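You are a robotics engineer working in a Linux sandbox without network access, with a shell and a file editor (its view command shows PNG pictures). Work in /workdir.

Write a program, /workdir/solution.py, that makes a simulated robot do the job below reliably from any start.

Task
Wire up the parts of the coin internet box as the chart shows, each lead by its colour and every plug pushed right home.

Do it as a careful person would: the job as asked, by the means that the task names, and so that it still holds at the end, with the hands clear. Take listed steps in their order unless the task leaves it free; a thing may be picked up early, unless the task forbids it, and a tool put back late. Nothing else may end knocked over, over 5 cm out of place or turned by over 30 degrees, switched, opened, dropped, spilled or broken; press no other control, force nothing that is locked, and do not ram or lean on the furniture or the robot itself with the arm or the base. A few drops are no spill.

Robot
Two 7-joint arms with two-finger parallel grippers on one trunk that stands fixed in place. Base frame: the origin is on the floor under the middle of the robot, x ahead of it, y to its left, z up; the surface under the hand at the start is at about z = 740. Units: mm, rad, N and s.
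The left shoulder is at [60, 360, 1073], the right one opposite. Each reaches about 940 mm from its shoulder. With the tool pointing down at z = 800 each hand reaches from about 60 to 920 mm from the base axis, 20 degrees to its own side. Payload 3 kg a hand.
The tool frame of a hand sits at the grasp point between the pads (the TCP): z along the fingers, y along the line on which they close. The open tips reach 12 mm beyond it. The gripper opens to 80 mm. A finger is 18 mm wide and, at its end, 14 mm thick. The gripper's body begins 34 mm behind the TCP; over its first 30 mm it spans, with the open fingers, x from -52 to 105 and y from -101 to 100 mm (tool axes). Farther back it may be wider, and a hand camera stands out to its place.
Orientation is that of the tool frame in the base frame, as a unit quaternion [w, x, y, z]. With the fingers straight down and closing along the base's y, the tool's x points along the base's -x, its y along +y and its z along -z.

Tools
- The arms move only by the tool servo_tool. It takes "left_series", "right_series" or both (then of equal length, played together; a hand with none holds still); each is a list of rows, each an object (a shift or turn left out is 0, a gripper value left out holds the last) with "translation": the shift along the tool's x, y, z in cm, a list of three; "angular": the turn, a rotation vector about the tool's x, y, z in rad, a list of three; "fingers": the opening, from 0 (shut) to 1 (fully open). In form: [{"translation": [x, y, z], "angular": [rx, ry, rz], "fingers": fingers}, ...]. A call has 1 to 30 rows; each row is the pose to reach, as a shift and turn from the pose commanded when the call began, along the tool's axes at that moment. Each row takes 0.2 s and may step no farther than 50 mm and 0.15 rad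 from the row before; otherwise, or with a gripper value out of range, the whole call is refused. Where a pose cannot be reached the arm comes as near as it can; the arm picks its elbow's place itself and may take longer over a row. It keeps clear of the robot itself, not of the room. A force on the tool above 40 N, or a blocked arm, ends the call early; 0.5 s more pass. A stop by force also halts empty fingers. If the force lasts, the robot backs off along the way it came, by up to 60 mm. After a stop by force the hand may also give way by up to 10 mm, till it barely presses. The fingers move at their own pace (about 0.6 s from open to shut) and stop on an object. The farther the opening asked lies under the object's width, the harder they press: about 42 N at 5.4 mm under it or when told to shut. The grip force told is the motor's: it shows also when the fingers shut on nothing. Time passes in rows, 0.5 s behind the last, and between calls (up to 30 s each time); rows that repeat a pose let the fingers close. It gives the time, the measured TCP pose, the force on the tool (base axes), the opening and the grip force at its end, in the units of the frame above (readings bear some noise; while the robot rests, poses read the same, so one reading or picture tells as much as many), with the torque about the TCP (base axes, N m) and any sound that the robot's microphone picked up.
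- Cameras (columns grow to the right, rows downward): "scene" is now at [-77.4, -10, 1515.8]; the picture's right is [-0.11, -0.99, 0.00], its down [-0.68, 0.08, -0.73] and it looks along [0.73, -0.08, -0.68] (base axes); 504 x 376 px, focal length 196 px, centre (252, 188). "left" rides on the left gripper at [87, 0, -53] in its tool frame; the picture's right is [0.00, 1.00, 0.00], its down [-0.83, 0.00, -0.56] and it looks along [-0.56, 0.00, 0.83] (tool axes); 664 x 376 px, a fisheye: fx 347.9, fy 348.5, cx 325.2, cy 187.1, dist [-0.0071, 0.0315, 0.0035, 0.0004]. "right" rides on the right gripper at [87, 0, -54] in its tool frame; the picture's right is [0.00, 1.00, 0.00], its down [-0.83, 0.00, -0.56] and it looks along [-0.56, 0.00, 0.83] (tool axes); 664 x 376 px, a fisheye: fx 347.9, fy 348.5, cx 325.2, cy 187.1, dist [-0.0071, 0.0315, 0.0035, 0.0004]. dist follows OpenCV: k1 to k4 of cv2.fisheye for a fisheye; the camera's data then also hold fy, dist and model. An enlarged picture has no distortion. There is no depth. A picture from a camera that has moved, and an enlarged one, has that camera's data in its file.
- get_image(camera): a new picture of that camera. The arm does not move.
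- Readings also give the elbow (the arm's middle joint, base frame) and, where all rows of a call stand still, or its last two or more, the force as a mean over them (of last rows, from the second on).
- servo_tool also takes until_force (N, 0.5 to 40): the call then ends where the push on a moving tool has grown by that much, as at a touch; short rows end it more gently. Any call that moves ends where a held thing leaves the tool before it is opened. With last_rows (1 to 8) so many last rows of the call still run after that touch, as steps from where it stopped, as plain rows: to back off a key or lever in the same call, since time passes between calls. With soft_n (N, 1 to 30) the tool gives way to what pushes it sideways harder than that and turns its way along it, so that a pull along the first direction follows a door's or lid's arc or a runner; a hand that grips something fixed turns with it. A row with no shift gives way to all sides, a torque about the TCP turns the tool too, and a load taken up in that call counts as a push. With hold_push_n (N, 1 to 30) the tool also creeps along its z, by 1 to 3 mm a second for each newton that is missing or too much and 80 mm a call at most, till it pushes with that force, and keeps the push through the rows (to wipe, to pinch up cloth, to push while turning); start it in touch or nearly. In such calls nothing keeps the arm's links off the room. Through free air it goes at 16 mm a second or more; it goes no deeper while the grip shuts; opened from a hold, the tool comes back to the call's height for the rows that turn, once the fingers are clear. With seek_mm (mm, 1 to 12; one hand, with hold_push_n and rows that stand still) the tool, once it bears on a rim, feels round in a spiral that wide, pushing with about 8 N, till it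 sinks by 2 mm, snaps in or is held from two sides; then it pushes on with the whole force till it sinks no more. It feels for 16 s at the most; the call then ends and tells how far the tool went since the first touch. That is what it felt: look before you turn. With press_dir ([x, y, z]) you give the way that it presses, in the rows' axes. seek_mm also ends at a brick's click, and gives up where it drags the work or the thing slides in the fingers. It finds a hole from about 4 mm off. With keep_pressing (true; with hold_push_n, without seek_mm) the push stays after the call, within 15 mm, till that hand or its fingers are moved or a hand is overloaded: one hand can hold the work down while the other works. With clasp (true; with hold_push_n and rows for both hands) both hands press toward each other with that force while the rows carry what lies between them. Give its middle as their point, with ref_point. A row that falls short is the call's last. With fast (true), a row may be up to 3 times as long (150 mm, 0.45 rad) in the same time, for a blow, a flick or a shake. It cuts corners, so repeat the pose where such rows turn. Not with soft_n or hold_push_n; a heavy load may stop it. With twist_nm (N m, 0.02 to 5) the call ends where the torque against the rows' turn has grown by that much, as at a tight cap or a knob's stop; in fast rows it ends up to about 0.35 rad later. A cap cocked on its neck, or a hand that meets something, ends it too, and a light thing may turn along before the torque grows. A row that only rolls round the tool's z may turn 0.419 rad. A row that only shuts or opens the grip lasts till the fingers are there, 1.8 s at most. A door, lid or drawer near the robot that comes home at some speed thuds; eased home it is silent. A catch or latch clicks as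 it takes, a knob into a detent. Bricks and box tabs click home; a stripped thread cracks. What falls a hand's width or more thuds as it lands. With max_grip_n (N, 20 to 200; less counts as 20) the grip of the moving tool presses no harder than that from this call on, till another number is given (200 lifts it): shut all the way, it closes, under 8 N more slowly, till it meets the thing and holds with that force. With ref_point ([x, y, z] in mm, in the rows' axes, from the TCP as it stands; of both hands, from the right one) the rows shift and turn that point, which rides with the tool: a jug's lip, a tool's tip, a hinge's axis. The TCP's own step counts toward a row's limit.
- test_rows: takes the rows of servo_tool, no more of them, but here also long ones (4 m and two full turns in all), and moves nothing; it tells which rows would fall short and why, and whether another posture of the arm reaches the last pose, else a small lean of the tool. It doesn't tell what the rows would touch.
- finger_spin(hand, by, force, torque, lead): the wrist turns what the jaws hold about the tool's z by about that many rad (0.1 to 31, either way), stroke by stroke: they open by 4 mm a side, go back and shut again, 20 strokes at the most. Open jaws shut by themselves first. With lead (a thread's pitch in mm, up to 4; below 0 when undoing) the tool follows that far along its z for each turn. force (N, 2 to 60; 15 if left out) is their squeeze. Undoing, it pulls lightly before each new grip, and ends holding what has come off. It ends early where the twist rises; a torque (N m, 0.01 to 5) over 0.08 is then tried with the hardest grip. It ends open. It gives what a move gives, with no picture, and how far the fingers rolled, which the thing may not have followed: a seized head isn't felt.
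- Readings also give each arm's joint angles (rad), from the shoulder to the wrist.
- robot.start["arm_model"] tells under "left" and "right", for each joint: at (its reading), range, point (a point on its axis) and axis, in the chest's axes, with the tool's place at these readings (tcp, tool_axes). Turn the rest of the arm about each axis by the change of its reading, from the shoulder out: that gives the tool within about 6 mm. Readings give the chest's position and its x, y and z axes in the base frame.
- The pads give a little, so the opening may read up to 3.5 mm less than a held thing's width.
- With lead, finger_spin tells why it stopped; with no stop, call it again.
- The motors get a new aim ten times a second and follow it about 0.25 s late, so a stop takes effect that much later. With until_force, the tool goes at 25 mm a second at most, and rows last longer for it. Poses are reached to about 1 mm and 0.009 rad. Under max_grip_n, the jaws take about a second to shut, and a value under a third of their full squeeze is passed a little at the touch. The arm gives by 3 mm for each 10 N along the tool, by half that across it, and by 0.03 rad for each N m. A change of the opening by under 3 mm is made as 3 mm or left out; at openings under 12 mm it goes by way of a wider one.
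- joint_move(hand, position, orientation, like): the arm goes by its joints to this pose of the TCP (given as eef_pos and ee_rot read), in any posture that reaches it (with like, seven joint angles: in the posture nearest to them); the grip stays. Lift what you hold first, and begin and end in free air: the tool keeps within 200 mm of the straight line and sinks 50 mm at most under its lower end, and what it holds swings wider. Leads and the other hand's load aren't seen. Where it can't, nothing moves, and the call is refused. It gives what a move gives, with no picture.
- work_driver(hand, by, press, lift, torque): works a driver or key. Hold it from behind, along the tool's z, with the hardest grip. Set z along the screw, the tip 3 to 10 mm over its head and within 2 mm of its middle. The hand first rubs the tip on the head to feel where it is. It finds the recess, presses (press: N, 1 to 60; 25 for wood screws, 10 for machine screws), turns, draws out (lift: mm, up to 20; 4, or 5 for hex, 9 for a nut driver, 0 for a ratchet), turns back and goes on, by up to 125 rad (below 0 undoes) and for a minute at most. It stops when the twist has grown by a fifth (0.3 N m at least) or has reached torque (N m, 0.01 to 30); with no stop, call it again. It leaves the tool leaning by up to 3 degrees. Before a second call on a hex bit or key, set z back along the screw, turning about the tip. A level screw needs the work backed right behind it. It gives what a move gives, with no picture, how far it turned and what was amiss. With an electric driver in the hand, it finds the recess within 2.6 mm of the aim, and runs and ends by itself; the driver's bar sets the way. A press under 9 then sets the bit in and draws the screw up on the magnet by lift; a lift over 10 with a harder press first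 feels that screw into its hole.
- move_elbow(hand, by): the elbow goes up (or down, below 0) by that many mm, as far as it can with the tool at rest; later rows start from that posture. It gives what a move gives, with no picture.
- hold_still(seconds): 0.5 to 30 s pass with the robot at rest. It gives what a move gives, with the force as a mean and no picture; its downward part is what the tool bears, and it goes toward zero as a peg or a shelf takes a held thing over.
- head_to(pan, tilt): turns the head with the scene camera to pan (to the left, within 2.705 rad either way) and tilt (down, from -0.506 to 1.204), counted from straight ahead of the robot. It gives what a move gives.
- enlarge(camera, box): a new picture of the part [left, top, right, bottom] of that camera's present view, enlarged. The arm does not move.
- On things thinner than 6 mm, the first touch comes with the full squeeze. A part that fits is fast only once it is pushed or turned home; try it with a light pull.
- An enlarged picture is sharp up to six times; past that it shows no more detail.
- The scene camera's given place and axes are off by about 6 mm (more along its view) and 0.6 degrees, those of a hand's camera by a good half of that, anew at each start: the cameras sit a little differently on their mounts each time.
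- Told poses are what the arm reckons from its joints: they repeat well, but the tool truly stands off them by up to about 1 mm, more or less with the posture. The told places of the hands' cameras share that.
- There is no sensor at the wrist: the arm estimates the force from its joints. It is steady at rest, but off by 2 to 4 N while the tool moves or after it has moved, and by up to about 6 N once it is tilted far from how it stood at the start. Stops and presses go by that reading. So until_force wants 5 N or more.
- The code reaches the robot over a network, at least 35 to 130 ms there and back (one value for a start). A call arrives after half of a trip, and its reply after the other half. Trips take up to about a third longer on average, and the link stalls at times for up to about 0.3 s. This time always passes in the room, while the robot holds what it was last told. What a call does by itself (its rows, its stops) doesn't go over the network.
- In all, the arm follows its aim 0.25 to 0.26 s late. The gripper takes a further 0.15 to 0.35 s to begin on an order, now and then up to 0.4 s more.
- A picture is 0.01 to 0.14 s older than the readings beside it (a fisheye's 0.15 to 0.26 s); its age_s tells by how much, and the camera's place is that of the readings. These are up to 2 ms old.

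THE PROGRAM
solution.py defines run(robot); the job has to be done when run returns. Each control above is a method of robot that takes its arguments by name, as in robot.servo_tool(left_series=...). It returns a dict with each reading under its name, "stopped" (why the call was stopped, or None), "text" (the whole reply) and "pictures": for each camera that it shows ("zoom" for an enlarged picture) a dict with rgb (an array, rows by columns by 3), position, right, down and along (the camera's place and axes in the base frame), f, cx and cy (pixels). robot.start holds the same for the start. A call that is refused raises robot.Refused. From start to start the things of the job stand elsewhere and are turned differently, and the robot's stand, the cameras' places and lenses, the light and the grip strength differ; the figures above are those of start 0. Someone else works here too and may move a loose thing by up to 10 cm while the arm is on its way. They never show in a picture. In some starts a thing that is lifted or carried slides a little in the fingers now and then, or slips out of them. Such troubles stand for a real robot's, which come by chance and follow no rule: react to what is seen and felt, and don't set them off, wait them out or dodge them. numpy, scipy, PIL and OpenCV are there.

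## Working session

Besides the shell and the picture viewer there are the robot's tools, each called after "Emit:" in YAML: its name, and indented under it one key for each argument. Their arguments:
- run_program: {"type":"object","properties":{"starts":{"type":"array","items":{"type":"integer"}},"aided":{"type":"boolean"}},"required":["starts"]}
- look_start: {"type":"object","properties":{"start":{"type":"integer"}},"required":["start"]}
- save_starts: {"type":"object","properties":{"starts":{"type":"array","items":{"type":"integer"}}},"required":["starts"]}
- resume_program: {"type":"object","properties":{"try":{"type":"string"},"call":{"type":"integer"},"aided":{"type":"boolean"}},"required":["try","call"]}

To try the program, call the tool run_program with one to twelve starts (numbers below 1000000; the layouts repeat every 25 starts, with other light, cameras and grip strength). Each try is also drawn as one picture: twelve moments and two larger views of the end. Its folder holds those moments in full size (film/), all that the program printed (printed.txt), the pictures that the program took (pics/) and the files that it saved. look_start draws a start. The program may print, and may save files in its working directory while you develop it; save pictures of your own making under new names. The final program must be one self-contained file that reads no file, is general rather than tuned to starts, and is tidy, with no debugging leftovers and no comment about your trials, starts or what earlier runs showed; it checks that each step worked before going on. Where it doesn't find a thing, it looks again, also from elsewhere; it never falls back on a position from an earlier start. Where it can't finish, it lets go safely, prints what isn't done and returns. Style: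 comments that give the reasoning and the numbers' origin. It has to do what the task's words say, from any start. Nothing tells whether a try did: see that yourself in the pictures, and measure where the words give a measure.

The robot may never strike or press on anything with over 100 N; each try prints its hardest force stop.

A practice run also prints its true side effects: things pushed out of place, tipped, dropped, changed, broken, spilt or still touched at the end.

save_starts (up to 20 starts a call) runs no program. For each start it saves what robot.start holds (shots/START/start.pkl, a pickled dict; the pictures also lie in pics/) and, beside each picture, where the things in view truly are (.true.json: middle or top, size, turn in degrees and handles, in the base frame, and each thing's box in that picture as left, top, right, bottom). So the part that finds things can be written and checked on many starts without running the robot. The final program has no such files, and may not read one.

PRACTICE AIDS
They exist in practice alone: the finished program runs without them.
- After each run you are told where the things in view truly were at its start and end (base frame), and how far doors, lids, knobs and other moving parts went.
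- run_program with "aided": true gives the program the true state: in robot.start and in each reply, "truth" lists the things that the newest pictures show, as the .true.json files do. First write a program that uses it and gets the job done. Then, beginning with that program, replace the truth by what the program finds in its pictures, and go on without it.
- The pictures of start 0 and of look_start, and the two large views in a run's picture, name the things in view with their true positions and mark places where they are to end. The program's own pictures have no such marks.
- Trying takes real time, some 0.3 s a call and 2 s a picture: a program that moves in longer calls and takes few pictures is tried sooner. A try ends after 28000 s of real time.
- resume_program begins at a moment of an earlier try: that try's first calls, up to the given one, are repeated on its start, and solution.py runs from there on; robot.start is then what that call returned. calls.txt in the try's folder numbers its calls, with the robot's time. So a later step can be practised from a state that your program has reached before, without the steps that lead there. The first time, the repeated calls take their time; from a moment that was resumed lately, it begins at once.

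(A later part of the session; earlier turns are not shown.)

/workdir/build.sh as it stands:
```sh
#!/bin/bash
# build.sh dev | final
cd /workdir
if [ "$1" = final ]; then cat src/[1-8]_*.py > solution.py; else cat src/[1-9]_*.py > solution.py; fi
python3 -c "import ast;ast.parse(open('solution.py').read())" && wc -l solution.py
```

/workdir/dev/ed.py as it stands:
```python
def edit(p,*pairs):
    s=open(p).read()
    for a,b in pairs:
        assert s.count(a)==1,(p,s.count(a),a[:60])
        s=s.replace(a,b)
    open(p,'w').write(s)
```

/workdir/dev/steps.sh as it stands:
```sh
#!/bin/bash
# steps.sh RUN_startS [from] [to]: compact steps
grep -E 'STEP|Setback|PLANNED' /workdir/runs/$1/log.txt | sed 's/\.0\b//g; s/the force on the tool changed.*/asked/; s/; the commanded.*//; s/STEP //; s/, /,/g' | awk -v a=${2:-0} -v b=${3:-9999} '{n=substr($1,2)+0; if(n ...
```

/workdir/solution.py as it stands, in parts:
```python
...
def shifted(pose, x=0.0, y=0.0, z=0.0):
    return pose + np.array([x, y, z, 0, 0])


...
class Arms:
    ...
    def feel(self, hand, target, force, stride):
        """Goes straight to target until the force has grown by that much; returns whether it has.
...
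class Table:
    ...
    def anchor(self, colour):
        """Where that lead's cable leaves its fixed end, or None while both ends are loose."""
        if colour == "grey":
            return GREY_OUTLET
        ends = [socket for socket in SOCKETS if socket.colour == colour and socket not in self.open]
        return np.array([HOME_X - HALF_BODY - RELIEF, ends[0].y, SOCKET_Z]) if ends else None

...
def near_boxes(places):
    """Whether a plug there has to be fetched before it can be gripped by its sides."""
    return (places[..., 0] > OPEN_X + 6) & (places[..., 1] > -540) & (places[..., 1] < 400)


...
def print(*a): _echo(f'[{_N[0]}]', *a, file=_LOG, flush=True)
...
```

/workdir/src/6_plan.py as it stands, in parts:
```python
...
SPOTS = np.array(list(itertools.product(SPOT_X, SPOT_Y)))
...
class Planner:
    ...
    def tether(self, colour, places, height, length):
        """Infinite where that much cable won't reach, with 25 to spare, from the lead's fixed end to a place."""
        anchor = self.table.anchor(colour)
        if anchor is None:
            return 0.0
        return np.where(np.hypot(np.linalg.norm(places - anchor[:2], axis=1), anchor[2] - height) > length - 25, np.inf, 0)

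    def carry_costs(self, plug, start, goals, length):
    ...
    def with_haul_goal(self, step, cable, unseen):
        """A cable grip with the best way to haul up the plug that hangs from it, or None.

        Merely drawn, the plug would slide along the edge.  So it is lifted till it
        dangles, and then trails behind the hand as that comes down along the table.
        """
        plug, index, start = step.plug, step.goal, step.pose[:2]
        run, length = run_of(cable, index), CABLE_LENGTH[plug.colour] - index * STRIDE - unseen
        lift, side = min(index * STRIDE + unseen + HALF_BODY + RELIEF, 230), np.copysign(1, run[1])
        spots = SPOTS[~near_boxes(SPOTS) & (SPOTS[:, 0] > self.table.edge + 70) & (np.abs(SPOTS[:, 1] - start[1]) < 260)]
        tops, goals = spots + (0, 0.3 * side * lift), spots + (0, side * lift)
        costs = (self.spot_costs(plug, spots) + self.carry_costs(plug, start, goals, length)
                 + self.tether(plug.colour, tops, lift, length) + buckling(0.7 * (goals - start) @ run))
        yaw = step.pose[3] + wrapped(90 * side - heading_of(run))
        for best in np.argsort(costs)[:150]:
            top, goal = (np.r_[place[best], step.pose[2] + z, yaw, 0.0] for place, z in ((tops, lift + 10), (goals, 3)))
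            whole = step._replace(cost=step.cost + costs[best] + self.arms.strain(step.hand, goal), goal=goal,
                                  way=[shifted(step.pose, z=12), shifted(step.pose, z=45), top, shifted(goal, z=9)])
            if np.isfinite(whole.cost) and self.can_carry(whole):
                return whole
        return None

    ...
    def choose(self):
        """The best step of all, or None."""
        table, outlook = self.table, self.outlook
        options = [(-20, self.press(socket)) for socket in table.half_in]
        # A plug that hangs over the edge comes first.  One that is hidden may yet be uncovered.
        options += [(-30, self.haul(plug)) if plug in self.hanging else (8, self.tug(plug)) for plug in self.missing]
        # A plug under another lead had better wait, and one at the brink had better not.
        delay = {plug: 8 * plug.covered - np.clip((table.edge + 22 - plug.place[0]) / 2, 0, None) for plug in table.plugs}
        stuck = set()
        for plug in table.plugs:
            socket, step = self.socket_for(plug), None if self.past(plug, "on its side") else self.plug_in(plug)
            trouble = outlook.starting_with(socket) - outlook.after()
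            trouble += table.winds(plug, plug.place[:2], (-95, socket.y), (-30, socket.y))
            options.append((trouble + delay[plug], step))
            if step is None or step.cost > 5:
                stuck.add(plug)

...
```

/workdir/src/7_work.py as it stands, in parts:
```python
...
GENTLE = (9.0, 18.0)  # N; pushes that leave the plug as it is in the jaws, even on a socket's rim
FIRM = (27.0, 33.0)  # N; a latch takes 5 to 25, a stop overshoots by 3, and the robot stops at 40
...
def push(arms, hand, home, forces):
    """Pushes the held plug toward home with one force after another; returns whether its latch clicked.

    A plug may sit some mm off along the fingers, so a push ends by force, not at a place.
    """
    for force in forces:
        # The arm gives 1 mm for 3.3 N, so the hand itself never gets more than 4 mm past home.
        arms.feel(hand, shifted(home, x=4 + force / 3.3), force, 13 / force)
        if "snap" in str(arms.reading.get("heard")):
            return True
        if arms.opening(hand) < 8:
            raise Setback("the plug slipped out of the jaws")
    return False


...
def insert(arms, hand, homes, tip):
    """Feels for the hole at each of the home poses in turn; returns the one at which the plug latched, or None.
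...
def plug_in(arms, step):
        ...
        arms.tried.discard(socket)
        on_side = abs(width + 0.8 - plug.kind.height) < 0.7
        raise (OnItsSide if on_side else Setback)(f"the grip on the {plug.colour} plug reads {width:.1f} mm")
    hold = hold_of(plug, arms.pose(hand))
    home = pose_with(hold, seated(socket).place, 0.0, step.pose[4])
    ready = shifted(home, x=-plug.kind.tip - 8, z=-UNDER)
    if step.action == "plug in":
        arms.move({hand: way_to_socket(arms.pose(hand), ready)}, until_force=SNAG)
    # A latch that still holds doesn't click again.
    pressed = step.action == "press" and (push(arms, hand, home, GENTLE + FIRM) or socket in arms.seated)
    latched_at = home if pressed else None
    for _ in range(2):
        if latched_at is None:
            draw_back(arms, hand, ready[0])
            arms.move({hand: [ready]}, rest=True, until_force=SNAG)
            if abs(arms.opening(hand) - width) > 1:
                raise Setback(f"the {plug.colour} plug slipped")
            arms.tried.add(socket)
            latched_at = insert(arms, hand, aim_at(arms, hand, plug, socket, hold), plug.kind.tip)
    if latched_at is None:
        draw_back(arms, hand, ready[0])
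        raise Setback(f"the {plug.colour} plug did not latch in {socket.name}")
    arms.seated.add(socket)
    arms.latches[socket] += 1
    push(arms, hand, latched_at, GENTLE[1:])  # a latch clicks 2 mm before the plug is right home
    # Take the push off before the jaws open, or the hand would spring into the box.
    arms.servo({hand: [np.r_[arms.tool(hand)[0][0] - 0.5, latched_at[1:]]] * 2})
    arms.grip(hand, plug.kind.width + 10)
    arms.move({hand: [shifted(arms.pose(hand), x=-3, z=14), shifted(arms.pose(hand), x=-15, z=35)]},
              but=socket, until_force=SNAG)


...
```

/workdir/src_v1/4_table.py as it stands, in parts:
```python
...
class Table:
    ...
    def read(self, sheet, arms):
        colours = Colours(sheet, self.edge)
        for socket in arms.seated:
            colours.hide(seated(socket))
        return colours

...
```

```bash
cd /workdir && cat > /tmp/e2.py <<'E'
import sys;sys.path.insert(0,'/workdir/dev')
from ed import edit
edit('src/7_work.py',
('''    for force in forces:
        # The arm gives 1 mm for 3.3 N, so the hand itself never gets more than 4 mm past home.
        arms.feel(hand, shifted(home, x=4 + force / 3.3), force, 13 / force)
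        if "snap" in str(arms.reading.get("heard")):
            return True
''','''    def push_with(force, beyond):
        # The arm gives 1 mm for 3.3 N, so the hand itself never gets more than beyond past home.
        arms.feel(hand, shifted(home, x=beyond + force / 3.3), force, 13 / force)

    for force in forces:
        push_with(force, 4)
        if "snap" in str(arms.reading.get("heard")):
            push_with(np.clip(force, GENTLE[-1], FIRM[0]).item(), 6)  # it clicks 2 mm before it is right home
            return True
'''),
('''    # A latch that still holds doesn't click again.
    pressed = step.action == "press" and (push(arms, hand, home, GENTLE + FIRM) or socket in arms.seated)
    latched_at = home if pressed else None
''','''    latched_at = None
    if socket in arms.seated:  # a latch that still holds doesn't click again
        push(arms, hand, home, GENTLE + FIRM[:1])
        latched_at = home
    elif step.action == "press" and push(arms, hand, home, GENTLE + FIRM):
        latched_at = home
'''),
('''    push(arms, hand, latched_at, GENTLE[1:])  # a latch clicks 2 mm before the plug is right home
''',''))
edit('src/6_plan.py',
('''        return np.where(np.hypot(np.linalg.norm(places - anchor[:2], axis=1), anchor[2] - height) > length - 25, np.inf, 0)
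''','''        stretch = np.hypot(np.linalg.norm(places - anchor[:2], axis=1), anchor[2] - height)
        return np.where(stretch > length - 25, np.inf, 0)
'''),
('''        spots = SPOTS[~near_boxes(SPOTS) & (SPOTS[:, 0] > self.table.edge + 70) & (np.abs(SPOTS[:, 1] - start[1]) < 260)]
''','''        spots = SPOTS[~near_boxes(SPOTS) & (SPOTS[:, 0] > self.table.edge + 70)]
        spots = spots[np.abs(spots[:, 1] - start[1]) < 260]
'''),
('''        delay = {plug: 8 * plug.covered - np.clip((table.edge + 22 - plug.place[0]) / 2, 0, None) for plug in table.plugs}
''','''        delay = {plug: 8 * plug.covered - max(table.edge + 22 - plug.place[0], 0) / 2 for plug in table.plugs}
'''))
E
python3 /tmp/e2.py; awk 'length>120{print FILENAME":"FNR": "length}' src/[1-7]*.py; ./build.sh final; python3 - <<'E'
import ast,re,collections
s=open('solution.py').read();t=ast.parse(s)
names=collections.Counter(re.findall(r'[A-Za-z_]\w*',s))
for n in ast.walk(t):
    if isinstance(n,(ast.FunctionDef,ast.ClassDef)) and names[n.name]<2: print('unused',n.name)
for n in t.body:
    if isinstance(n,ast.Assign):
        for x in ast.walk(n.targets[0]):
            if isinstance(x,ast.Name) and names[x.id]<2: print('unused',x.id)
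E
python3 -m pyflakes solution.py 2>&1 | head -5; python3 dev/replay.py 019s155:720 019s174:380 019s150:21 | cut -c1-150; ./build.sh dev; rm -rf src_v6; cp -r src src_v6
```

```text
1924 solution.py
python3.13: No module named pyflakes
019s155:720 press white right [-17, -182] c0.0 [-21, -182, 54, 0, 25] o29 POWER UNIT 5V 0s out 0.0
019s174:380 NONE 0s out 0.0
019s150:21 fetch red right [-37, -217] c-10.4 [-37, -217, 23, -7, 25] o64 [-120, -252, 23, -22, 25] 5s out 28.0
1989 solution.py
```

Emit:
run_program:
  starts: [164,165,166,168,158,160,161,163,167,169,173,184]
  aided: true

```text
start 164: the program ran to its end; ended at 857 s after 380 calls; force stops 0; side effects: none; picture: runs/020_start164/film.png
truly, at the start (base frame, mm): blue lead middle [650.0, 65.0, 743.0]; blue plug middle [642.0, 232.0, 746.0], turned 3.0 degrees; blue plug middle [658.0, -102.0, 746.0], turned -177.0 degrees; yellow lead middle [599.0, -207.0, 742.0]; yellow plug middle [600.0, 91.0, 746.0], turned 0.0 degrees; yellow plug middle [597.0, -504.0, 746.0], turned 180.0 degrees; white lead middle [756.0, -212.0, 743.0]; white plug middle [759.0, -56.0, 746.0], turned -7.0 degrees; white plug middle [760.0, -368.0, 746.0], turned 179.0 degrees; red lead middle [720.0, -315.0, 743.0]; red plug middle [773.0, -168.0, 747.0], turned -23.0 degrees; red plug middle [670.0, -462.0, 746.0], turned 160.0 degrees; grey lead middle [724.0, 154.0, 746.0]; grey plug middle [724.0, 4.0, 746.0], turned 174.0 degrees
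truly, at the end (base frame, mm): blue lead middle [693.0, 33.0, 769.0]; blue plug middle [777.0, 115.0, 783.0], turned -90.0 degrees; blue plug middle [777.0, -39.0, 783.0], turned -90.0 degrees; yellow lead middle [657.0, -290.0, 755.0]; yellow plug middle [777.0, -91.0, 782.0], turned -89.0 degrees; yellow plug middle [777.0, -480.0, 783.0], turned -90.0 degrees; white lead middle [695.0, -200.0, 773.0]; white plug middle [776.0, -143.0, 782.0], turned -90.0 degrees; white plug middle [775.0, -247.0, 783.0], turned -89.0 degrees; red lead middle [694.0, -363.0, 765.0]; red plug middle [775.0, -303.0, 782.0], turned -90.0 degrees; red plug middle [776.0, -420.0, 783.0], turned -90.0 degrees; grey lead middle [732.0, 127.0, 757.0]; grey plug middle [778.0, 13.0, 783.0], turned -91.0 degrees

start 165: the program ran to its end; ended at 980 s after 428 calls; force stops 0; side effects: none; picture: runs/020_start165/film.png
truly, at the start (base frame, mm): blue lead middle [693.0, 165.0, 743.0]; blue plug middle [717.0, 331.0, 746.0], turned -8.0 degrees; blue plug middle [669.0, -1.0, 746.0], turned 172.0 degrees; yellow lead middle [701.0, -173.0, 742.0]; yellow plug middle [694.0, 124.0, 746.0], turned 1.0 degrees; yellow plug middle [710.0, -471.0, 746.0], turned -179.0 degrees; white lead middle [760.0, -307.0, 744.0]; white plug middle [753.0, -152.0, 746.0], turned 1.0 degrees; white plug middle [770.0, -462.0, 746.0], turned -177.0 degrees; red lead middle [756.0, -391.0, 743.0]; red plug middle [778.0, -239.0, 746.0], turned -2.0 degrees; red plug middle [741.0, -543.0, 746.0], turned -177.0 degrees; grey lead middle [732.0, 163.0, 745.0]; grey plug middle [711.0, 1.0, 746.0], turned -177.0 degrees
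truly, at the end (base frame, mm): blue lead middle [693.0, 83.0, 769.0]; blue plug middle [777.0, 165.0, 783.0], turned -89.0 degrees; blue plug middle [777.0, 11.0, 783.0], turned -90.0 degrees; yellow lead middle [658.0, -243.0, 756.0]; yellow plug middle [777.0, -41.0, 783.0], turned -89.0 degrees; yellow plug middle [777.0, -430.0, 783.0], turned -91.0 degrees; white lead middle [693.0, -137.0, 780.0]; white plug middle [776.0, -93.0, 783.0], turned 172.0 degrees; white plug middle [774.0, -197.0, 783.0], turned -89.0 degrees; red lead middle [692.0, -314.0, 773.0]; red plug middle [776.0, -253.0, 783.0], turned 120.0 degrees; red plug middle [775.0, -370.0, 783.0], turned -89.0 degrees; grey lead middle [730.0, 172.0, 757.0]; grey plug middle [778.0, 63.0, 783.0], turned -90.0 degrees

start 166: the program ran to its end; ended at 1119 s after 517 calls; force stops 0; side effects: none; picture: runs/020_start166/film.png
truly, at the start (base frame, mm): blue lead middle [659.0, 97.0, 743.0]; blue plug middle [662.0, 265.0, 746.0], turned -2.0 degrees; blue plug middle [666.0, -70.0, 746.0], turned -175.0 degrees; yellow lead middle [634.0, -185.0, 742.0]; yellow plug middle [641.0, 113.0, 746.0], turned -3.0 degrees; yellow plug middle [630.0, -482.0, 746.0], turned 179.0 degrees; white lead middle [737.0, -224.0, 743.0]; white plug middle [708.0, -71.0, 746.0], turned 11.0 degrees; white plug middle [749.0, -379.0, 749.0], turned 179.0 degrees; red lead middle [761.0, -368.0, 743.0]; red plug middle [765.0, -212.0, 746.0], turned -2.0 degrees; red plug middle [761.0, -523.0, 746.0], turned 179.0 degrees; grey lead middle [735.0, 184.0, 746.0]; grey plug middle [747.0, 28.0, 746.0], turned -175.0 degrees
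truly, at the end (base frame, mm): blue lead middle [693.0, 83.0, 769.0]; blue plug middle [777.0, 165.0, 783.0], turned -90.0 degrees; blue plug middle [777.0, 11.0, 783.0], turned -90.0 degrees; yellow lead middle [657.0, -240.0, 755.0]; yellow plug middle [777.0, -41.0, 783.0], turned -89.0 degrees; yellow plug middle [777.0, -430.0, 783.0], turned -90.0 degrees; white lead middle [694.0, -135.0, 773.0]; white plug middle [776.0, -93.0, 783.0], turned -91.0 degrees; white plug middle [775.0, -197.0, 783.0], turned -90.0 degrees; red lead middle [718.0, -322.0, 764.0]; red plug middle [776.0, -253.0, 783.0], turned -90.0 degrees; red plug middle [776.0, -370.0, 783.0], turned -90.0 degrees; grey lead middle [732.0, 177.0, 758.0]; grey plug middle [778.0, 63.0, 783.0], turned -90.0 degrees

start 168: the program ran to its end; ended at 868 s after 379 calls; force stops 0; side effects: none; picture: runs/020_start168/film.png
truly, at the start (base frame, mm): blue lead middle [734.0, -24.0, 743.0]; blue plug middle [689.0, 138.0, 746.0], turned 16.0 degrees; blue plug middle [767.0, -189.0, 746.0], turned -173.0 degrees; yellow lead middle [637.0, -195.0, 742.0]; yellow plug middle [643.0, 103.0, 746.0], turned -1.0 degrees; yellow plug middle [632.0, -492.0, 746.0], turned 179.0 degrees; white lead middle [731.0, -354.0, 744.0]; white plug middle [695.0, -202.0, 746.0], turned 12.0 degrees; white plug middle [766.0, -506.0, 746.0], turned -169.0 degrees; red lead middle [761.0, -409.0, 743.0]; red plug middle [777.0, -254.0, 746.0], turned -6.0 degrees; red plug middle [745.0, -564.0, 746.0], turned 176.0 degrees; grey lead middle [719.0, 107.0, 751.0]; grey plug middle [711.0, -40.0, 746.0], turned 171.0 degrees
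truly, at the end (base frame, mm): blue lead middle [702.0, -32.0, 768.0]; blue plug middle [777.0, 65.0, 783.0], turned -89.0 degrees; blue plug middle [777.0, -89.0, 783.0], turned -90.0 degrees; yellow lead middle [693.0, -291.0, 767.0]; yellow plug middle [777.0, -141.0, 783.0], turned -91.0 degrees; yellow plug middle [777.0, -530.0, 783.0], turned -90.0 degrees; white lead middle [696.0, -227.0, 779.0]; white plug middle [776.0, -193.0, 783.0], turned -128.0 degrees; white plug middle [775.0, -296.0, 783.0], turned -94.0 degrees; red lead middle [696.0, -419.0, 765.0]; red plug middle [776.0, -353.0, 783.0], turned -90.0 degrees; red plug middle [776.0, -470.0, 783.0], turned -90.0 degrees; grey lead middle [731.0, 77.0, 761.0]; grey plug middle [778.0, -37.0, 783.0], turned -90.0 degrees

start 158: the program ran to its end; ended at 719 s after 329 calls; force stops 0; side effects: none; picture: runs/020_start158/film.png
truly, at the start (base frame, mm): blue lead middle [656.0, 199.0, 743.0]; blue plug middle [666.0, 366.0, 746.0], turned -3.0 degrees; blue plug middle [645.0, 31.0, 746.0], turned 177.0 degrees; yellow lead middle [599.0, -88.0, 742.0]; yellow plug middle [601.0, 209.0, 746.0], turned 0.0 degrees; yellow plug middle [597.0, -386.0, 746.0], turned 180.0 degrees; white lead middle [713.0, -203.0, 743.0]; white plug middle [707.0, -47.0, 746.0], turned 2.0 degrees; white plug middle [719.0, -358.0, 746.0], turned -178.0 degrees; red lead middle [758.0, -246.0, 743.0]; red plug middle [749.0, -90.0, 746.0], turned 3.0 degrees; red plug middle [766.0, -401.0, 746.0], turned -177.0 degrees; grey lead middle [744.0, 213.0, 745.0]; grey plug middle [740.0, 50.0, 746.0], turned -178.0 degrees
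truly, at the end (base frame, mm): blue lead middle [693.0, 133.0, 768.0]; blue plug middle [777.0, 215.0, 783.0], turned -90.0 degrees; blue plug middle [777.0, 61.0, 783.0], turned -90.0 degrees; yellow lead middle [657.0, -190.0, 756.0]; yellow plug middle [777.0, 9.0, 783.0], turned -90.0 degrees; yellow plug middle [777.0, -380.0, 783.0], turned -91.0 degrees; white lead middle [693.0, -99.0, 771.0]; white plug middle [776.0, -43.0, 783.0], turned -90.0 degrees; white plug middle [775.0, -147.0, 783.0], turned -90.0 degrees; red lead middle [694.0, -266.0, 769.0]; red plug middle [776.0, -203.0, 783.0], turned -90.0 degrees; red plug middle [776.0, -320.0, 783.0], turned -90.0 degrees; grey lead middle [731.0, 223.0, 756.0]; grey plug middle [778.0, 113.0, 783.0], turned -90.0 degrees

start 160: the program ran to its end; ended at 707 s after 321 calls; force stops 0; side effects: none; picture: runs/020_start160/film.png
truly, at the start (base frame, mm): blue lead middle [764.0, -56.0, 743.0]; blue plug middle [745.0, 109.0, 746.0], turned 13.0 degrees; blue plug middle [769.0, -223.0, 746.0], turned -177.0 degrees; yellow lead middle [602.0, -234.0, 742.0]; yellow plug middle [609.0, 64.0, 746.0], turned -1.0 degrees; yellow plug middle [595.0, -531.0, 746.0], turned 179.0 degrees; white lead middle [737.0, -189.0, 743.0]; white plug middle [719.0, -35.0, 746.0], turned 7.0 degrees; white plug middle [752.0, -344.0, 746.0], turned -174.0 degrees; red lead middle [673.0, -407.0, 743.0]; red plug middle [675.0, -252.0, 746.0], turned -1.0 degrees; red plug middle [669.0, -563.0, 746.0], turned 179.0 degrees; grey lead middle [719.0, 140.0, 746.0]; grey plug middle [695.0, -16.0, 746.0], turned 175.0 degrees
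truly, at the end (base frame, mm): blue lead middle [693.0, 33.0, 770.0]; blue plug middle [777.0, 115.0, 783.0], turned -89.0 degrees; blue plug middle [777.0, -39.0, 783.0], turned -90.0 degrees; yellow lead middle [657.0, -290.0, 756.0]; yellow plug middle [777.0, -91.0, 783.0], turned -90.0 degrees; yellow plug middle [777.0, -480.0, 783.0], turned -90.0 degrees; white lead middle [693.0, -201.0, 771.0]; white plug middle [776.0, -143.0, 783.0], turned -90.0 degrees; white plug middle [775.0, -247.0, 783.0], turned -89.0 degrees; red lead middle [694.0, -368.0, 771.0]; red plug middle [776.0, -303.0, 783.0], turned -90.0 degrees; red plug middle [776.0, -420.0, 783.0], turned -90.0 degrees; grey lead middle [733.0, 127.0, 758.0]; grey plug middle [778.0, 13.0, 783.0], turned -90.0 degrees

start 161: the program ran to its end; ended at 1197 s after 543 calls; force stops 0; side effects: none; picture: runs/020_start161/film.png
truly, at the start (base frame, mm): blue lead middle [721.0, 216.0, 743.0]; blue plug middle [680.0, 378.0, 746.0], turned 15.0 degrees; blue plug middle [762.0, 54.0, 746.0], turned -168.0 degrees; yellow lead middle [718.0, -169.0, 744.0]; yellow plug middle [705.0, 125.0, 748.0], turned 17.0 degrees; yellow plug middle [704.0, -466.0, 746.0], turned 177.0 degrees; white lead middle [617.0, -178.0, 743.0]; white plug middle [599.0, -24.0, 746.0], turned 6.0 degrees; white plug middle [636.0, -333.0, 746.0], turned -174.0 degrees; red lead middle [732.0, -396.0, 743.0]; red plug middle [761.0, -243.0, 746.0], turned -11.0 degrees; red plug middle [703.0, -549.0, 746.0], turned 169.0 degrees; grey lead middle [726.0, 189.0, 747.0]; grey plug middle [715.0, 33.0, 746.0], turned 173.0 degrees
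truly, at the end (base frame, mm): blue lead middle [693.0, 83.0, 770.0]; blue plug middle [777.0, 165.0, 783.0], turned -90.0 degrees; blue plug middle [777.0, 11.0, 783.0], turned -90.0 degrees; yellow lead middle [662.0, -250.0, 755.0]; yellow plug middle [777.0, -41.0, 783.0], turned -90.0 degrees; yellow plug middle [777.0, -430.0, 783.0], turned -90.0 degrees; white lead middle [693.0, -150.0, 770.0]; white plug middle [776.0, -93.0, 783.0], turned -90.0 degrees; white plug middle [775.0, -197.0, 782.0], turned -90.0 degrees; red lead middle [702.0, -293.0, 775.0]; red plug middle [775.0, -253.0, 783.0], turned -90.0 degrees; red plug middle [776.0, -370.0, 783.0], turned -28.0 degrees; grey lead middle [732.0, 176.0, 758.0]; grey plug middle [778.0, 63.0, 783.0], turned -90.0 degrees

start 163: the program ran to its end; ended at 710 s after 337 calls; force stops 0; side effects: none; picture: runs/020_start163/film.png
truly, at the start (base frame, mm): blue lead middle [677.0, 234.0, 743.0]; blue plug middle [670.0, 401.0, 746.0], turned 3.0 degrees; blue plug middle [683.0, 67.0, 746.0], turned -178.0 degrees; yellow lead middle [743.0, -119.0, 742.0]; yellow plug middle [744.0, 179.0, 746.0], turned -1.0 degrees; yellow plug middle [737.0, -415.0, 746.0], turned 169.0 degrees; white lead middle [716.0, -158.0, 743.0]; white plug middle [707.0, -3.0, 746.0], turned 3.0 degrees; white plug middle [722.0, -314.0, 746.0], turned -180.0 degrees; red lead middle [667.0, -237.0, 743.0]; red plug middle [675.0, -81.0, 746.0], turned -4.0 degrees; red plug middle [658.0, -392.0, 746.0], turned 176.0 degrees; grey lead middle [725.0, 252.0, 746.0]; grey plug middle [735.0, 103.0, 746.0], turned -176.0 degrees
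truly, at the end (base frame, mm): blue lead middle [693.0, 133.0, 769.0]; blue plug middle [777.0, 215.0, 783.0], turned -89.0 degrees; blue plug middle [777.0, 61.0, 783.0], turned -90.0 degrees; yellow lead middle [657.0, -190.0, 756.0]; yellow plug middle [777.0, 9.0, 783.0], turned -90.0 degrees; yellow plug middle [777.0, -380.0, 783.0], turned -90.0 degrees; white lead middle [693.0, -99.0, 770.0]; white plug middle [776.0, -43.0, 783.0], turned -90.0 degrees; white plug middle [775.0, -147.0, 783.0], turned -90.0 degrees; red lead middle [694.0, -268.0, 771.0]; red plug middle [776.0, -203.0, 783.0], turned -90.0 degrees; red plug middle [776.0, -320.0, 783.0], turned -90.0 degrees; grey lead middle [732.0, 227.0, 758.0]; grey plug middle [778.0, 113.0, 783.0], turned -90.0 degrees

start 167: the program ran to its end; ended at 769 s after 346 calls; force stops 0; side effects: none; picture: runs/020_start167/film.png
truly, at the start (base frame, mm): blue lead middle [610.0, 93.0, 743.0]; blue plug middle [618.0, 260.0, 746.0], turned -2.0 degrees; blue plug middle [603.0, -75.0, 746.0], turned 178.0 degrees; yellow lead middle [730.0, -228.0, 742.0]; yellow plug middle [684.0, 66.0, 746.0], turned 9.0 degrees; yellow plug middle [777.0, -522.0, 746.0], turned -171.0 degrees; white lead middle [740.0, -262.0, 743.0]; white plug middle [730.0, -106.0, 746.0], turned 4.0 degrees; white plug middle [736.0, -417.0, 747.0], turned 170.0 degrees; red lead middle [700.0, -377.0, 743.0]; red plug middle [665.0, -225.0, 746.0], turned 13.0 degrees; red plug middle [736.0, -528.0, 746.0], turned -167.0 degrees; grey lead middle [722.0, 206.0, 746.0]; grey plug middle [723.0, 58.0, 746.0], turned 176.0 degrees
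truly, at the end (base frame, mm): blue lead middle [693.0, 83.0, 769.0]; blue plug middle [777.0, 165.0, 783.0], turned -90.0 degrees; blue plug middle [777.0, 11.0, 783.0], turned -90.0 degrees; yellow lead middle [659.0, -248.0, 755.0]; yellow plug middle [777.0, -41.0, 783.0], turned -90.0 degrees; yellow plug middle [777.0, -430.0, 783.0], turned -90.0 degrees; white lead middle [694.0, -143.0, 763.0]; white plug middle [776.0, -93.0, 783.0], turned -90.0 degrees; white plug middle [775.0, -197.0, 783.0], turned -90.0 degrees; red lead middle [695.0, -321.0, 771.0]; red plug middle [776.0, -253.0, 783.0], turned -90.0 degrees; red plug middle [776.0, -370.0, 783.0], turned -90.0 degrees; grey lead middle [732.0, 177.0, 758.0]; grey plug middle [778.0, 63.0, 783.0], turned -90.0 degrees

start 169: the program ran to its end; ended at 815 s after 378 calls; force stops 0; side effects: none; picture: runs/020_start169/film.png
truly, at the start (base frame, mm): blue lead middle [705.0, 166.0, 743.0]; blue plug middle [739.0, 330.0, 746.0], turned -11.0 degrees; blue plug middle [670.0, 2.0, 746.0], turned 169.0 degrees; yellow lead middle [689.0, -184.0, 742.0]; yellow plug middle [745.0, 108.0, 746.0], turned -11.0 degrees; yellow plug middle [634.0, -476.0, 746.0], turned 169.0 degrees; white lead middle [743.0, -207.0, 743.0]; white plug middle [760.0, -53.0, 746.0], turned -8.0 degrees; white plug middle [737.0, -362.0, 746.0], turned -179.0 degrees; red lead middle [708.0, -309.0, 743.0]; red plug middle [679.0, -157.0, 747.0], turned 11.0 degrees; red plug middle [735.0, -462.0, 746.0], turned -170.0 degrees; grey lead middle [732.0, 172.0, 747.0]; grey plug middle [718.0, 12.0, 746.0], turned 179.0 degrees
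truly, at the end (base frame, mm): blue lead middle [693.0, 83.0, 768.0]; blue plug middle [777.0, 165.0, 783.0], turned -90.0 degrees; blue plug middle [777.0, 11.0, 783.0], turned -90.0 degrees; yellow lead middle [656.0, -245.0, 755.0]; yellow plug middle [777.0, -41.0, 783.0], turned -90.0 degrees; yellow plug middle [777.0, -430.0, 783.0], turned -91.0 degrees; white lead middle [693.0, -148.0, 771.0]; white plug middle [776.0, -93.0, 783.0], turned -90.0 degrees; white plug middle [775.0, -197.0, 783.0], turned -90.0 degrees; red lead middle [694.0, -318.0, 771.0]; red plug middle [776.0, -253.0, 783.0], turned -90.0 degrees; red plug middle [776.0, -370.0, 783.0], turned -90.0 degrees; grey lead middle [732.0, 175.0, 758.0]; grey plug middle [778.0, 63.0, 783.0], turned -90.0 degrees

start 173: the program ran to its end; ended at 812 s after 373 calls; force stops 0; side effects: none; picture: runs/020_start173/film.png
truly, at the start (base frame, mm): blue lead middle [684.0, 105.0, 743.0]; blue plug middle [679.0, 273.0, 746.0], turned 2.0 degrees; blue plug middle [688.0, -62.0, 746.0], turned -178.0 degrees; yellow lead middle [710.0, -294.0, 742.0]; yellow plug middle [751.0, 1.0, 746.0], turned -8.0 degrees; yellow plug middle [670.0, -589.0, 746.0], turned 172.0 degrees; white lead middle [768.0, -236.0, 743.0]; white plug middle [773.0, -80.0, 746.0], turned -2.0 degrees; white plug middle [764.0, -391.0, 746.0], turned 178.0 degrees; red lead middle [721.0, -325.0, 743.0]; red plug middle [749.0, -172.0, 746.0], turned -11.0 degrees; red plug middle [692.0, -478.0, 746.0], turned 169.0 degrees; grey lead middle [715.0, 197.0, 746.0]; grey plug middle [690.0, 43.0, 746.0], turned -178.0 degrees
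truly, at the end (base frame, mm): blue lead middle [693.0, 83.0, 769.0]; blue plug middle [777.0, 165.0, 783.0], turned -89.0 degrees; blue plug middle [777.0, 11.0, 783.0], turned -90.0 degrees; yellow lead middle [656.0, -241.0, 756.0]; yellow plug middle [777.0, -41.0, 783.0], turned -89.0 degrees; yellow plug middle [777.0, -430.0, 783.0], turned -91.0 degrees; white lead middle [692.0, -150.0, 773.0]; white plug middle [776.0, -93.0, 783.0], turned -8.0 degrees; white plug middle [775.0, -197.0, 783.0], turned -89.0 degrees; red lead middle [694.0, -318.0, 771.0]; red plug middle [776.0, -253.0, 783.0], turned -90.0 degrees; red plug middle [776.0, -370.0, 783.0], turned -90.0 degrees; grey lead middle [733.0, 178.0, 759.0]; grey plug middle [778.0, 63.0, 783.0], turned -90.0 degrees

start 184: the program ran to its end; ended at 828 s after 381 calls; force stops 0; side effects: none; picture: runs/020_start184/film.png
truly, at the start (base frame, mm): blue lead middle [692.0, 79.0, 743.0]; blue plug middle [726.0, 243.0, 746.0], turned -11.0 degrees; blue plug middle [658.0, -85.0, 746.0], turned 169.0 degrees; yellow lead middle [636.0, -360.0, 742.0]; yellow plug middle [617.0, -63.0, 746.0], turned 4.0 degrees; yellow plug middle [655.0, -657.0, 746.0], turned -176.0 degrees; white lead middle [702.0, -305.0, 743.0]; white plug middle [685.0, -151.0, 746.0], turned 6.0 degrees; white plug middle [719.0, -460.0, 746.0], turned -174.0 degrees; red lead middle [754.0, -328.0, 743.0]; red plug middle [755.0, -173.0, 746.0], turned -1.0 degrees; red plug middle [752.0, -484.0, 746.0], turned 179.0 degrees; grey lead middle [732.0, 98.0, 747.0]; grey plug middle [748.0, -52.0, 746.0], turned -177.0 degrees
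truly, at the end (base frame, mm): blue lead middle [693.0, -16.0, 769.0]; blue plug middle [777.0, 65.0, 783.0], turned -90.0 degrees; blue plug middle [777.0, -89.0, 783.0], turned -90.0 degrees; yellow lead middle [657.0, -339.0, 756.0]; yellow plug middle [777.0, -141.0, 783.0], turned -90.0 degrees; yellow plug middle [777.0, -530.0, 783.0], turned -90.0 degrees; white lead middle [694.0, -251.0, 767.0]; white plug middle [776.0, -193.0, 783.0], turned -90.0 degrees; white plug middle [775.0, -297.0, 783.0], turned -90.0 degrees; red lead middle [694.0, -417.0, 770.0]; red plug middle [776.0, -353.0, 783.0], turned -90.0 degrees; red plug middle [776.0, -470.0, 783.0], turned -89.0 degrees; grey lead middle [732.0, 77.0, 758.0]; grey plug middle [778.0, -37.0, 783.0], turned -90.0 degrees
```

```bash
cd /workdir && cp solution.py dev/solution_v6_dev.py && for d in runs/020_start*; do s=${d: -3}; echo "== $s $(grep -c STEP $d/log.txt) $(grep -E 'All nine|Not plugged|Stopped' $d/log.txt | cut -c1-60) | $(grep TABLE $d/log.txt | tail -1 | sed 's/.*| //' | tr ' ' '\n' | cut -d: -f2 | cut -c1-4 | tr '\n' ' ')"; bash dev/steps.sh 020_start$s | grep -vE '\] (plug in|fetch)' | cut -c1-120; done
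```

```text
== 158 13 [329] All nine plugs are home. | 1.3 -1.0 0.0 -1.0 -0.5 0.05 0.5 0.55 -1.0 
== 160 13 [321] All nine plugs are home. | -0.1 -1.5 -0.5 -1.0 -1.0 -0.1 0.30 0.30 -0.5 
== 161 24 [543] All nine plugs are home. | 0.0 0.0 0.0 -1.0 -0.5 -0.4 -0.4 -0.4 -0.7 
[147] Setback: stopped in row 7 (left hand): the held thing left the tool
[361] PLANNED fetch white right [-125,-306] -67 pose [-120,-304,24,15,-36] o 64 c 5.2 [-115,-274,24,15,-36]
[361] Setback: from near by,the white lead can't be gripped as planned
[394] tug white right [-129,-303] -74 pose [-151,-216,13,94,0] o 24 c 7.9 [-168,-180,16,115,0]
[412] tug red right [-133,-406] -72 pose [-127,-235,13,9,0] o 24 c 4.3 [-88,-228,16,10,0]
[431] press red right [-19,-238] 0 pose [-23,-238,54,0,25] o 24 c 0 POWER UNIT 12V
[460] tug red right [-141,-377] -75 pose [-147,-336,13,101,0] o 24 c 1.4 [-104,-300,16,51,0]
== 163 14 [337] All nine plugs are home. | 0.0 -0.4 -0.5 -1.0 -0.5 0.55 0.8 0.8 0.5 
== 164 16 [380] All nine plugs are home. | 0.0 -0.5 -0.1 -0.4 -0.7 -0.9 0.05 -0.4 -1.0 
[269] tug white right [-149,42] 80 pose [-136,-91,13,-75,0] o 24 c 4 [-104,-108,16,-27,0]
== 165 19 [428] All nine plugs are home. | 1.0 -1.0 0.8 0.0 0.55 0.05 -0.5 0.30 -1.0 
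[148] tug red right [-27,-306] -22 pose [-67,-294,13,-7,0] o 24 c -10.9 [-152,-396,16,43,0]
[213] Setback: the fingers landed on something by the white lead
[326] tug white right [-18,-209] -59 pose [-84,-180,13,-4,0] o 24 c -11.3 [-176,-84,16,-46,0]
[331] Setback: the grip on the white lead reads 0 mm
[341] tug white right [-23,-200] -44 pose [-93,-144,13,-30,0] o 24 c -2.9 [-176,-276,16,20,0]
[347] Setback: stopped in row 13 (right hand): asked
[361] tug white right [-52,-195] -31 pose [-110,-165,13,-35,0] o 24 c -13 [-176,-228,16,15,0]
== 166 24 [517] All nine plugs are home. | 0.8 -1.5 -0.1 -1.0 -0.4 -0.1 0.0 0.0 -1.5 
[232] tug white right [-131,-381] -103 pose [-121,-282,13,88,0] o 24 c -0.2 [-176,-204,16,125,0]
[325] tug white right [-125,-298] -70 pose [-135,-258,13,105,0] o 24 c 0.9 [-136,-204,16,91,0]
[343] tug white right [-141,-244] -63 pose [-182,-151,13,97,0] o 24 c 3.2 [-120,-132,16,47,0]
[367] Setback: the grip on the white plug reads 18.3 mm
[403] tug red right [-169,-389] -66 pose [-199,-281,13,70,0] o 14 c 5 [-72,-300,16,20,0]
[422] Setback: the red lead is out of the right arm's reach
[499] press blue left [-16,180] 0 pose [-26,180,55,0,31] o 27 c 0.6 ANTENNA LAN
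== 167 14 [346] All nine plugs are home. | 0.8 0.05 0.55 -0.5 -0.1 -1.0 -0.7 -0.9 -1.5 
== 168 16 [379] All nine plugs are home. | 0.8 -1.5 0.0 -0.5 -0.5 -0.1 -0.1 -0.4 -1.5 
[156] Setback: stopped in row 8 (right hand): the held thing left the tool
[192] tug white right [-28,-208] 8 pose [-129,-211,13,-7,0] o 24 c -7.1 [-136,-60,16,-57,0]
== 169 16 [378] All nine plugs are home. | -0.5 -1.5 -1.2 -2.0 -2.0 0.30 0.55 -0.1 -1.0 
[360] press red right [-16,-238] 0 pose [-20,-238,54,0,25] o 24 c 0 POWER UNIT 12V
== 173 15 [373] All nine plugs are home. | 1.8 0.0 0.5 -1.0 -1.0 -0.4 0.0 -0.4 -1.5 
[236] tug red right [-100,-398] -36 pose [-151,-356,13,-38,0] o 24 c -2 [-168,-276,16,-78,0]
[304] tug white right [-29,-82] 0 pose [-82,-90,13,15,0] o 24 c -7 [-152,-180,16,52,0]
[355] press blue left [-16,180] 0 pose [-26,180,55,0,31] o 27 c 0.6 ANTENNA LAN
== 184 16 [381] All nine plugs are home. | 0.5 -0.5 0.05 -0.7 -0.7 -0.9 -0.7 -0.4 -0.9 
[209] Setback: the grip on the red plug reads 15.7 mm
[297] tug white right [-146,-326] -99 pose [-133,-261,13,86,0] o 24 c -1.6 [-120,-228,16,68,0]
```

View /workdir/runs/020_start165/film.png

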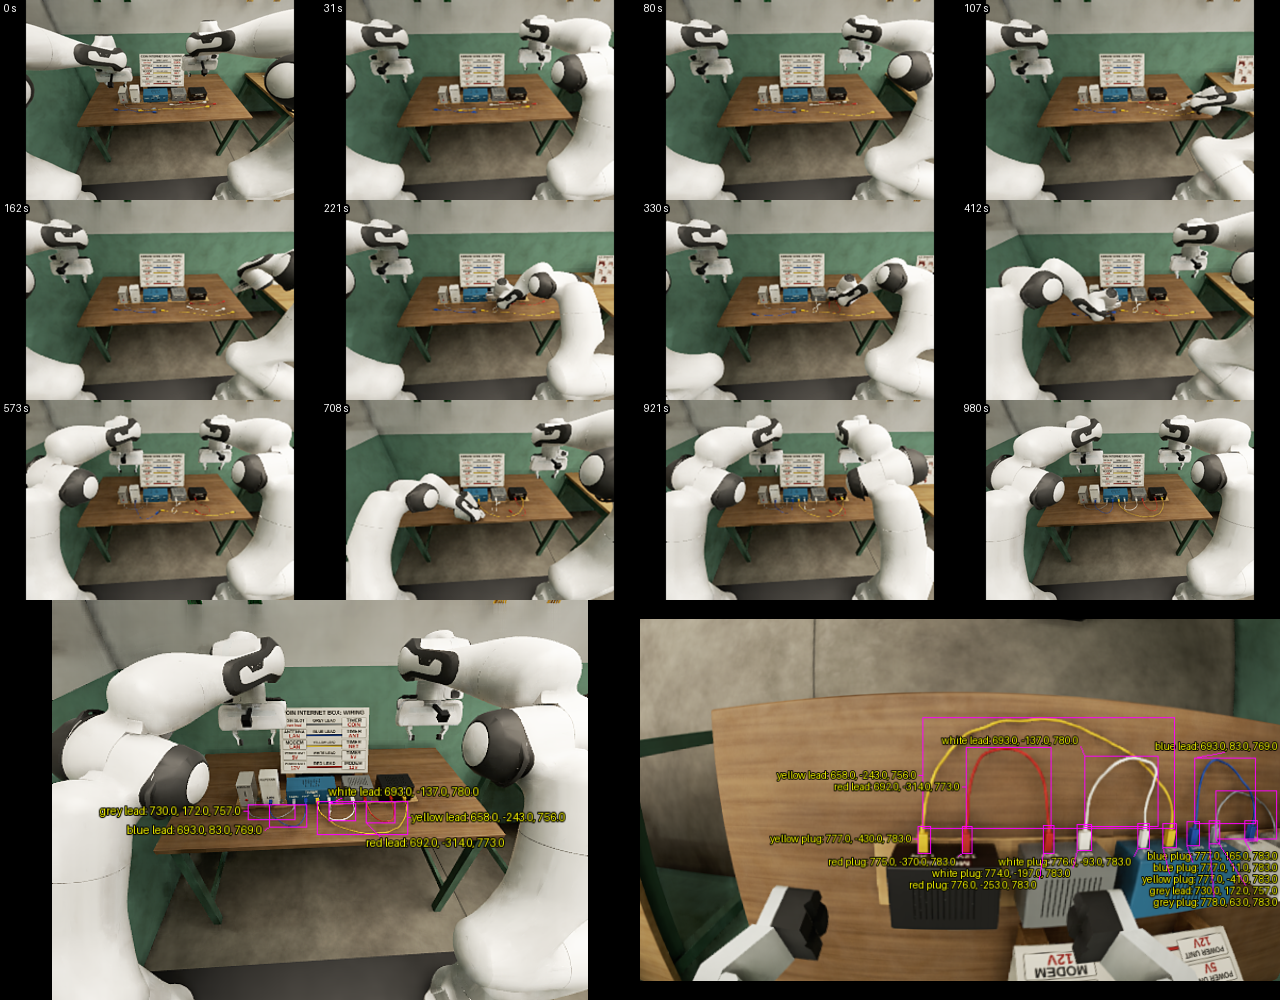

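```bash
cd /workdir && ./build.sh final && grep -nE "truth|open\(|pickle|start [0-9]|trial|earlier run" solution.py | head; grep -c "print(" solution.py; md5sum solution.py; cp solution.py dev/solution_v6_final.py
```

```text
1924 solution.py
815:        # The labels start 12 mm over a socket's middle.  Should one be taken for a
4
5b49ad30ff7556f4e25b444f232b8f42  solution.py
```

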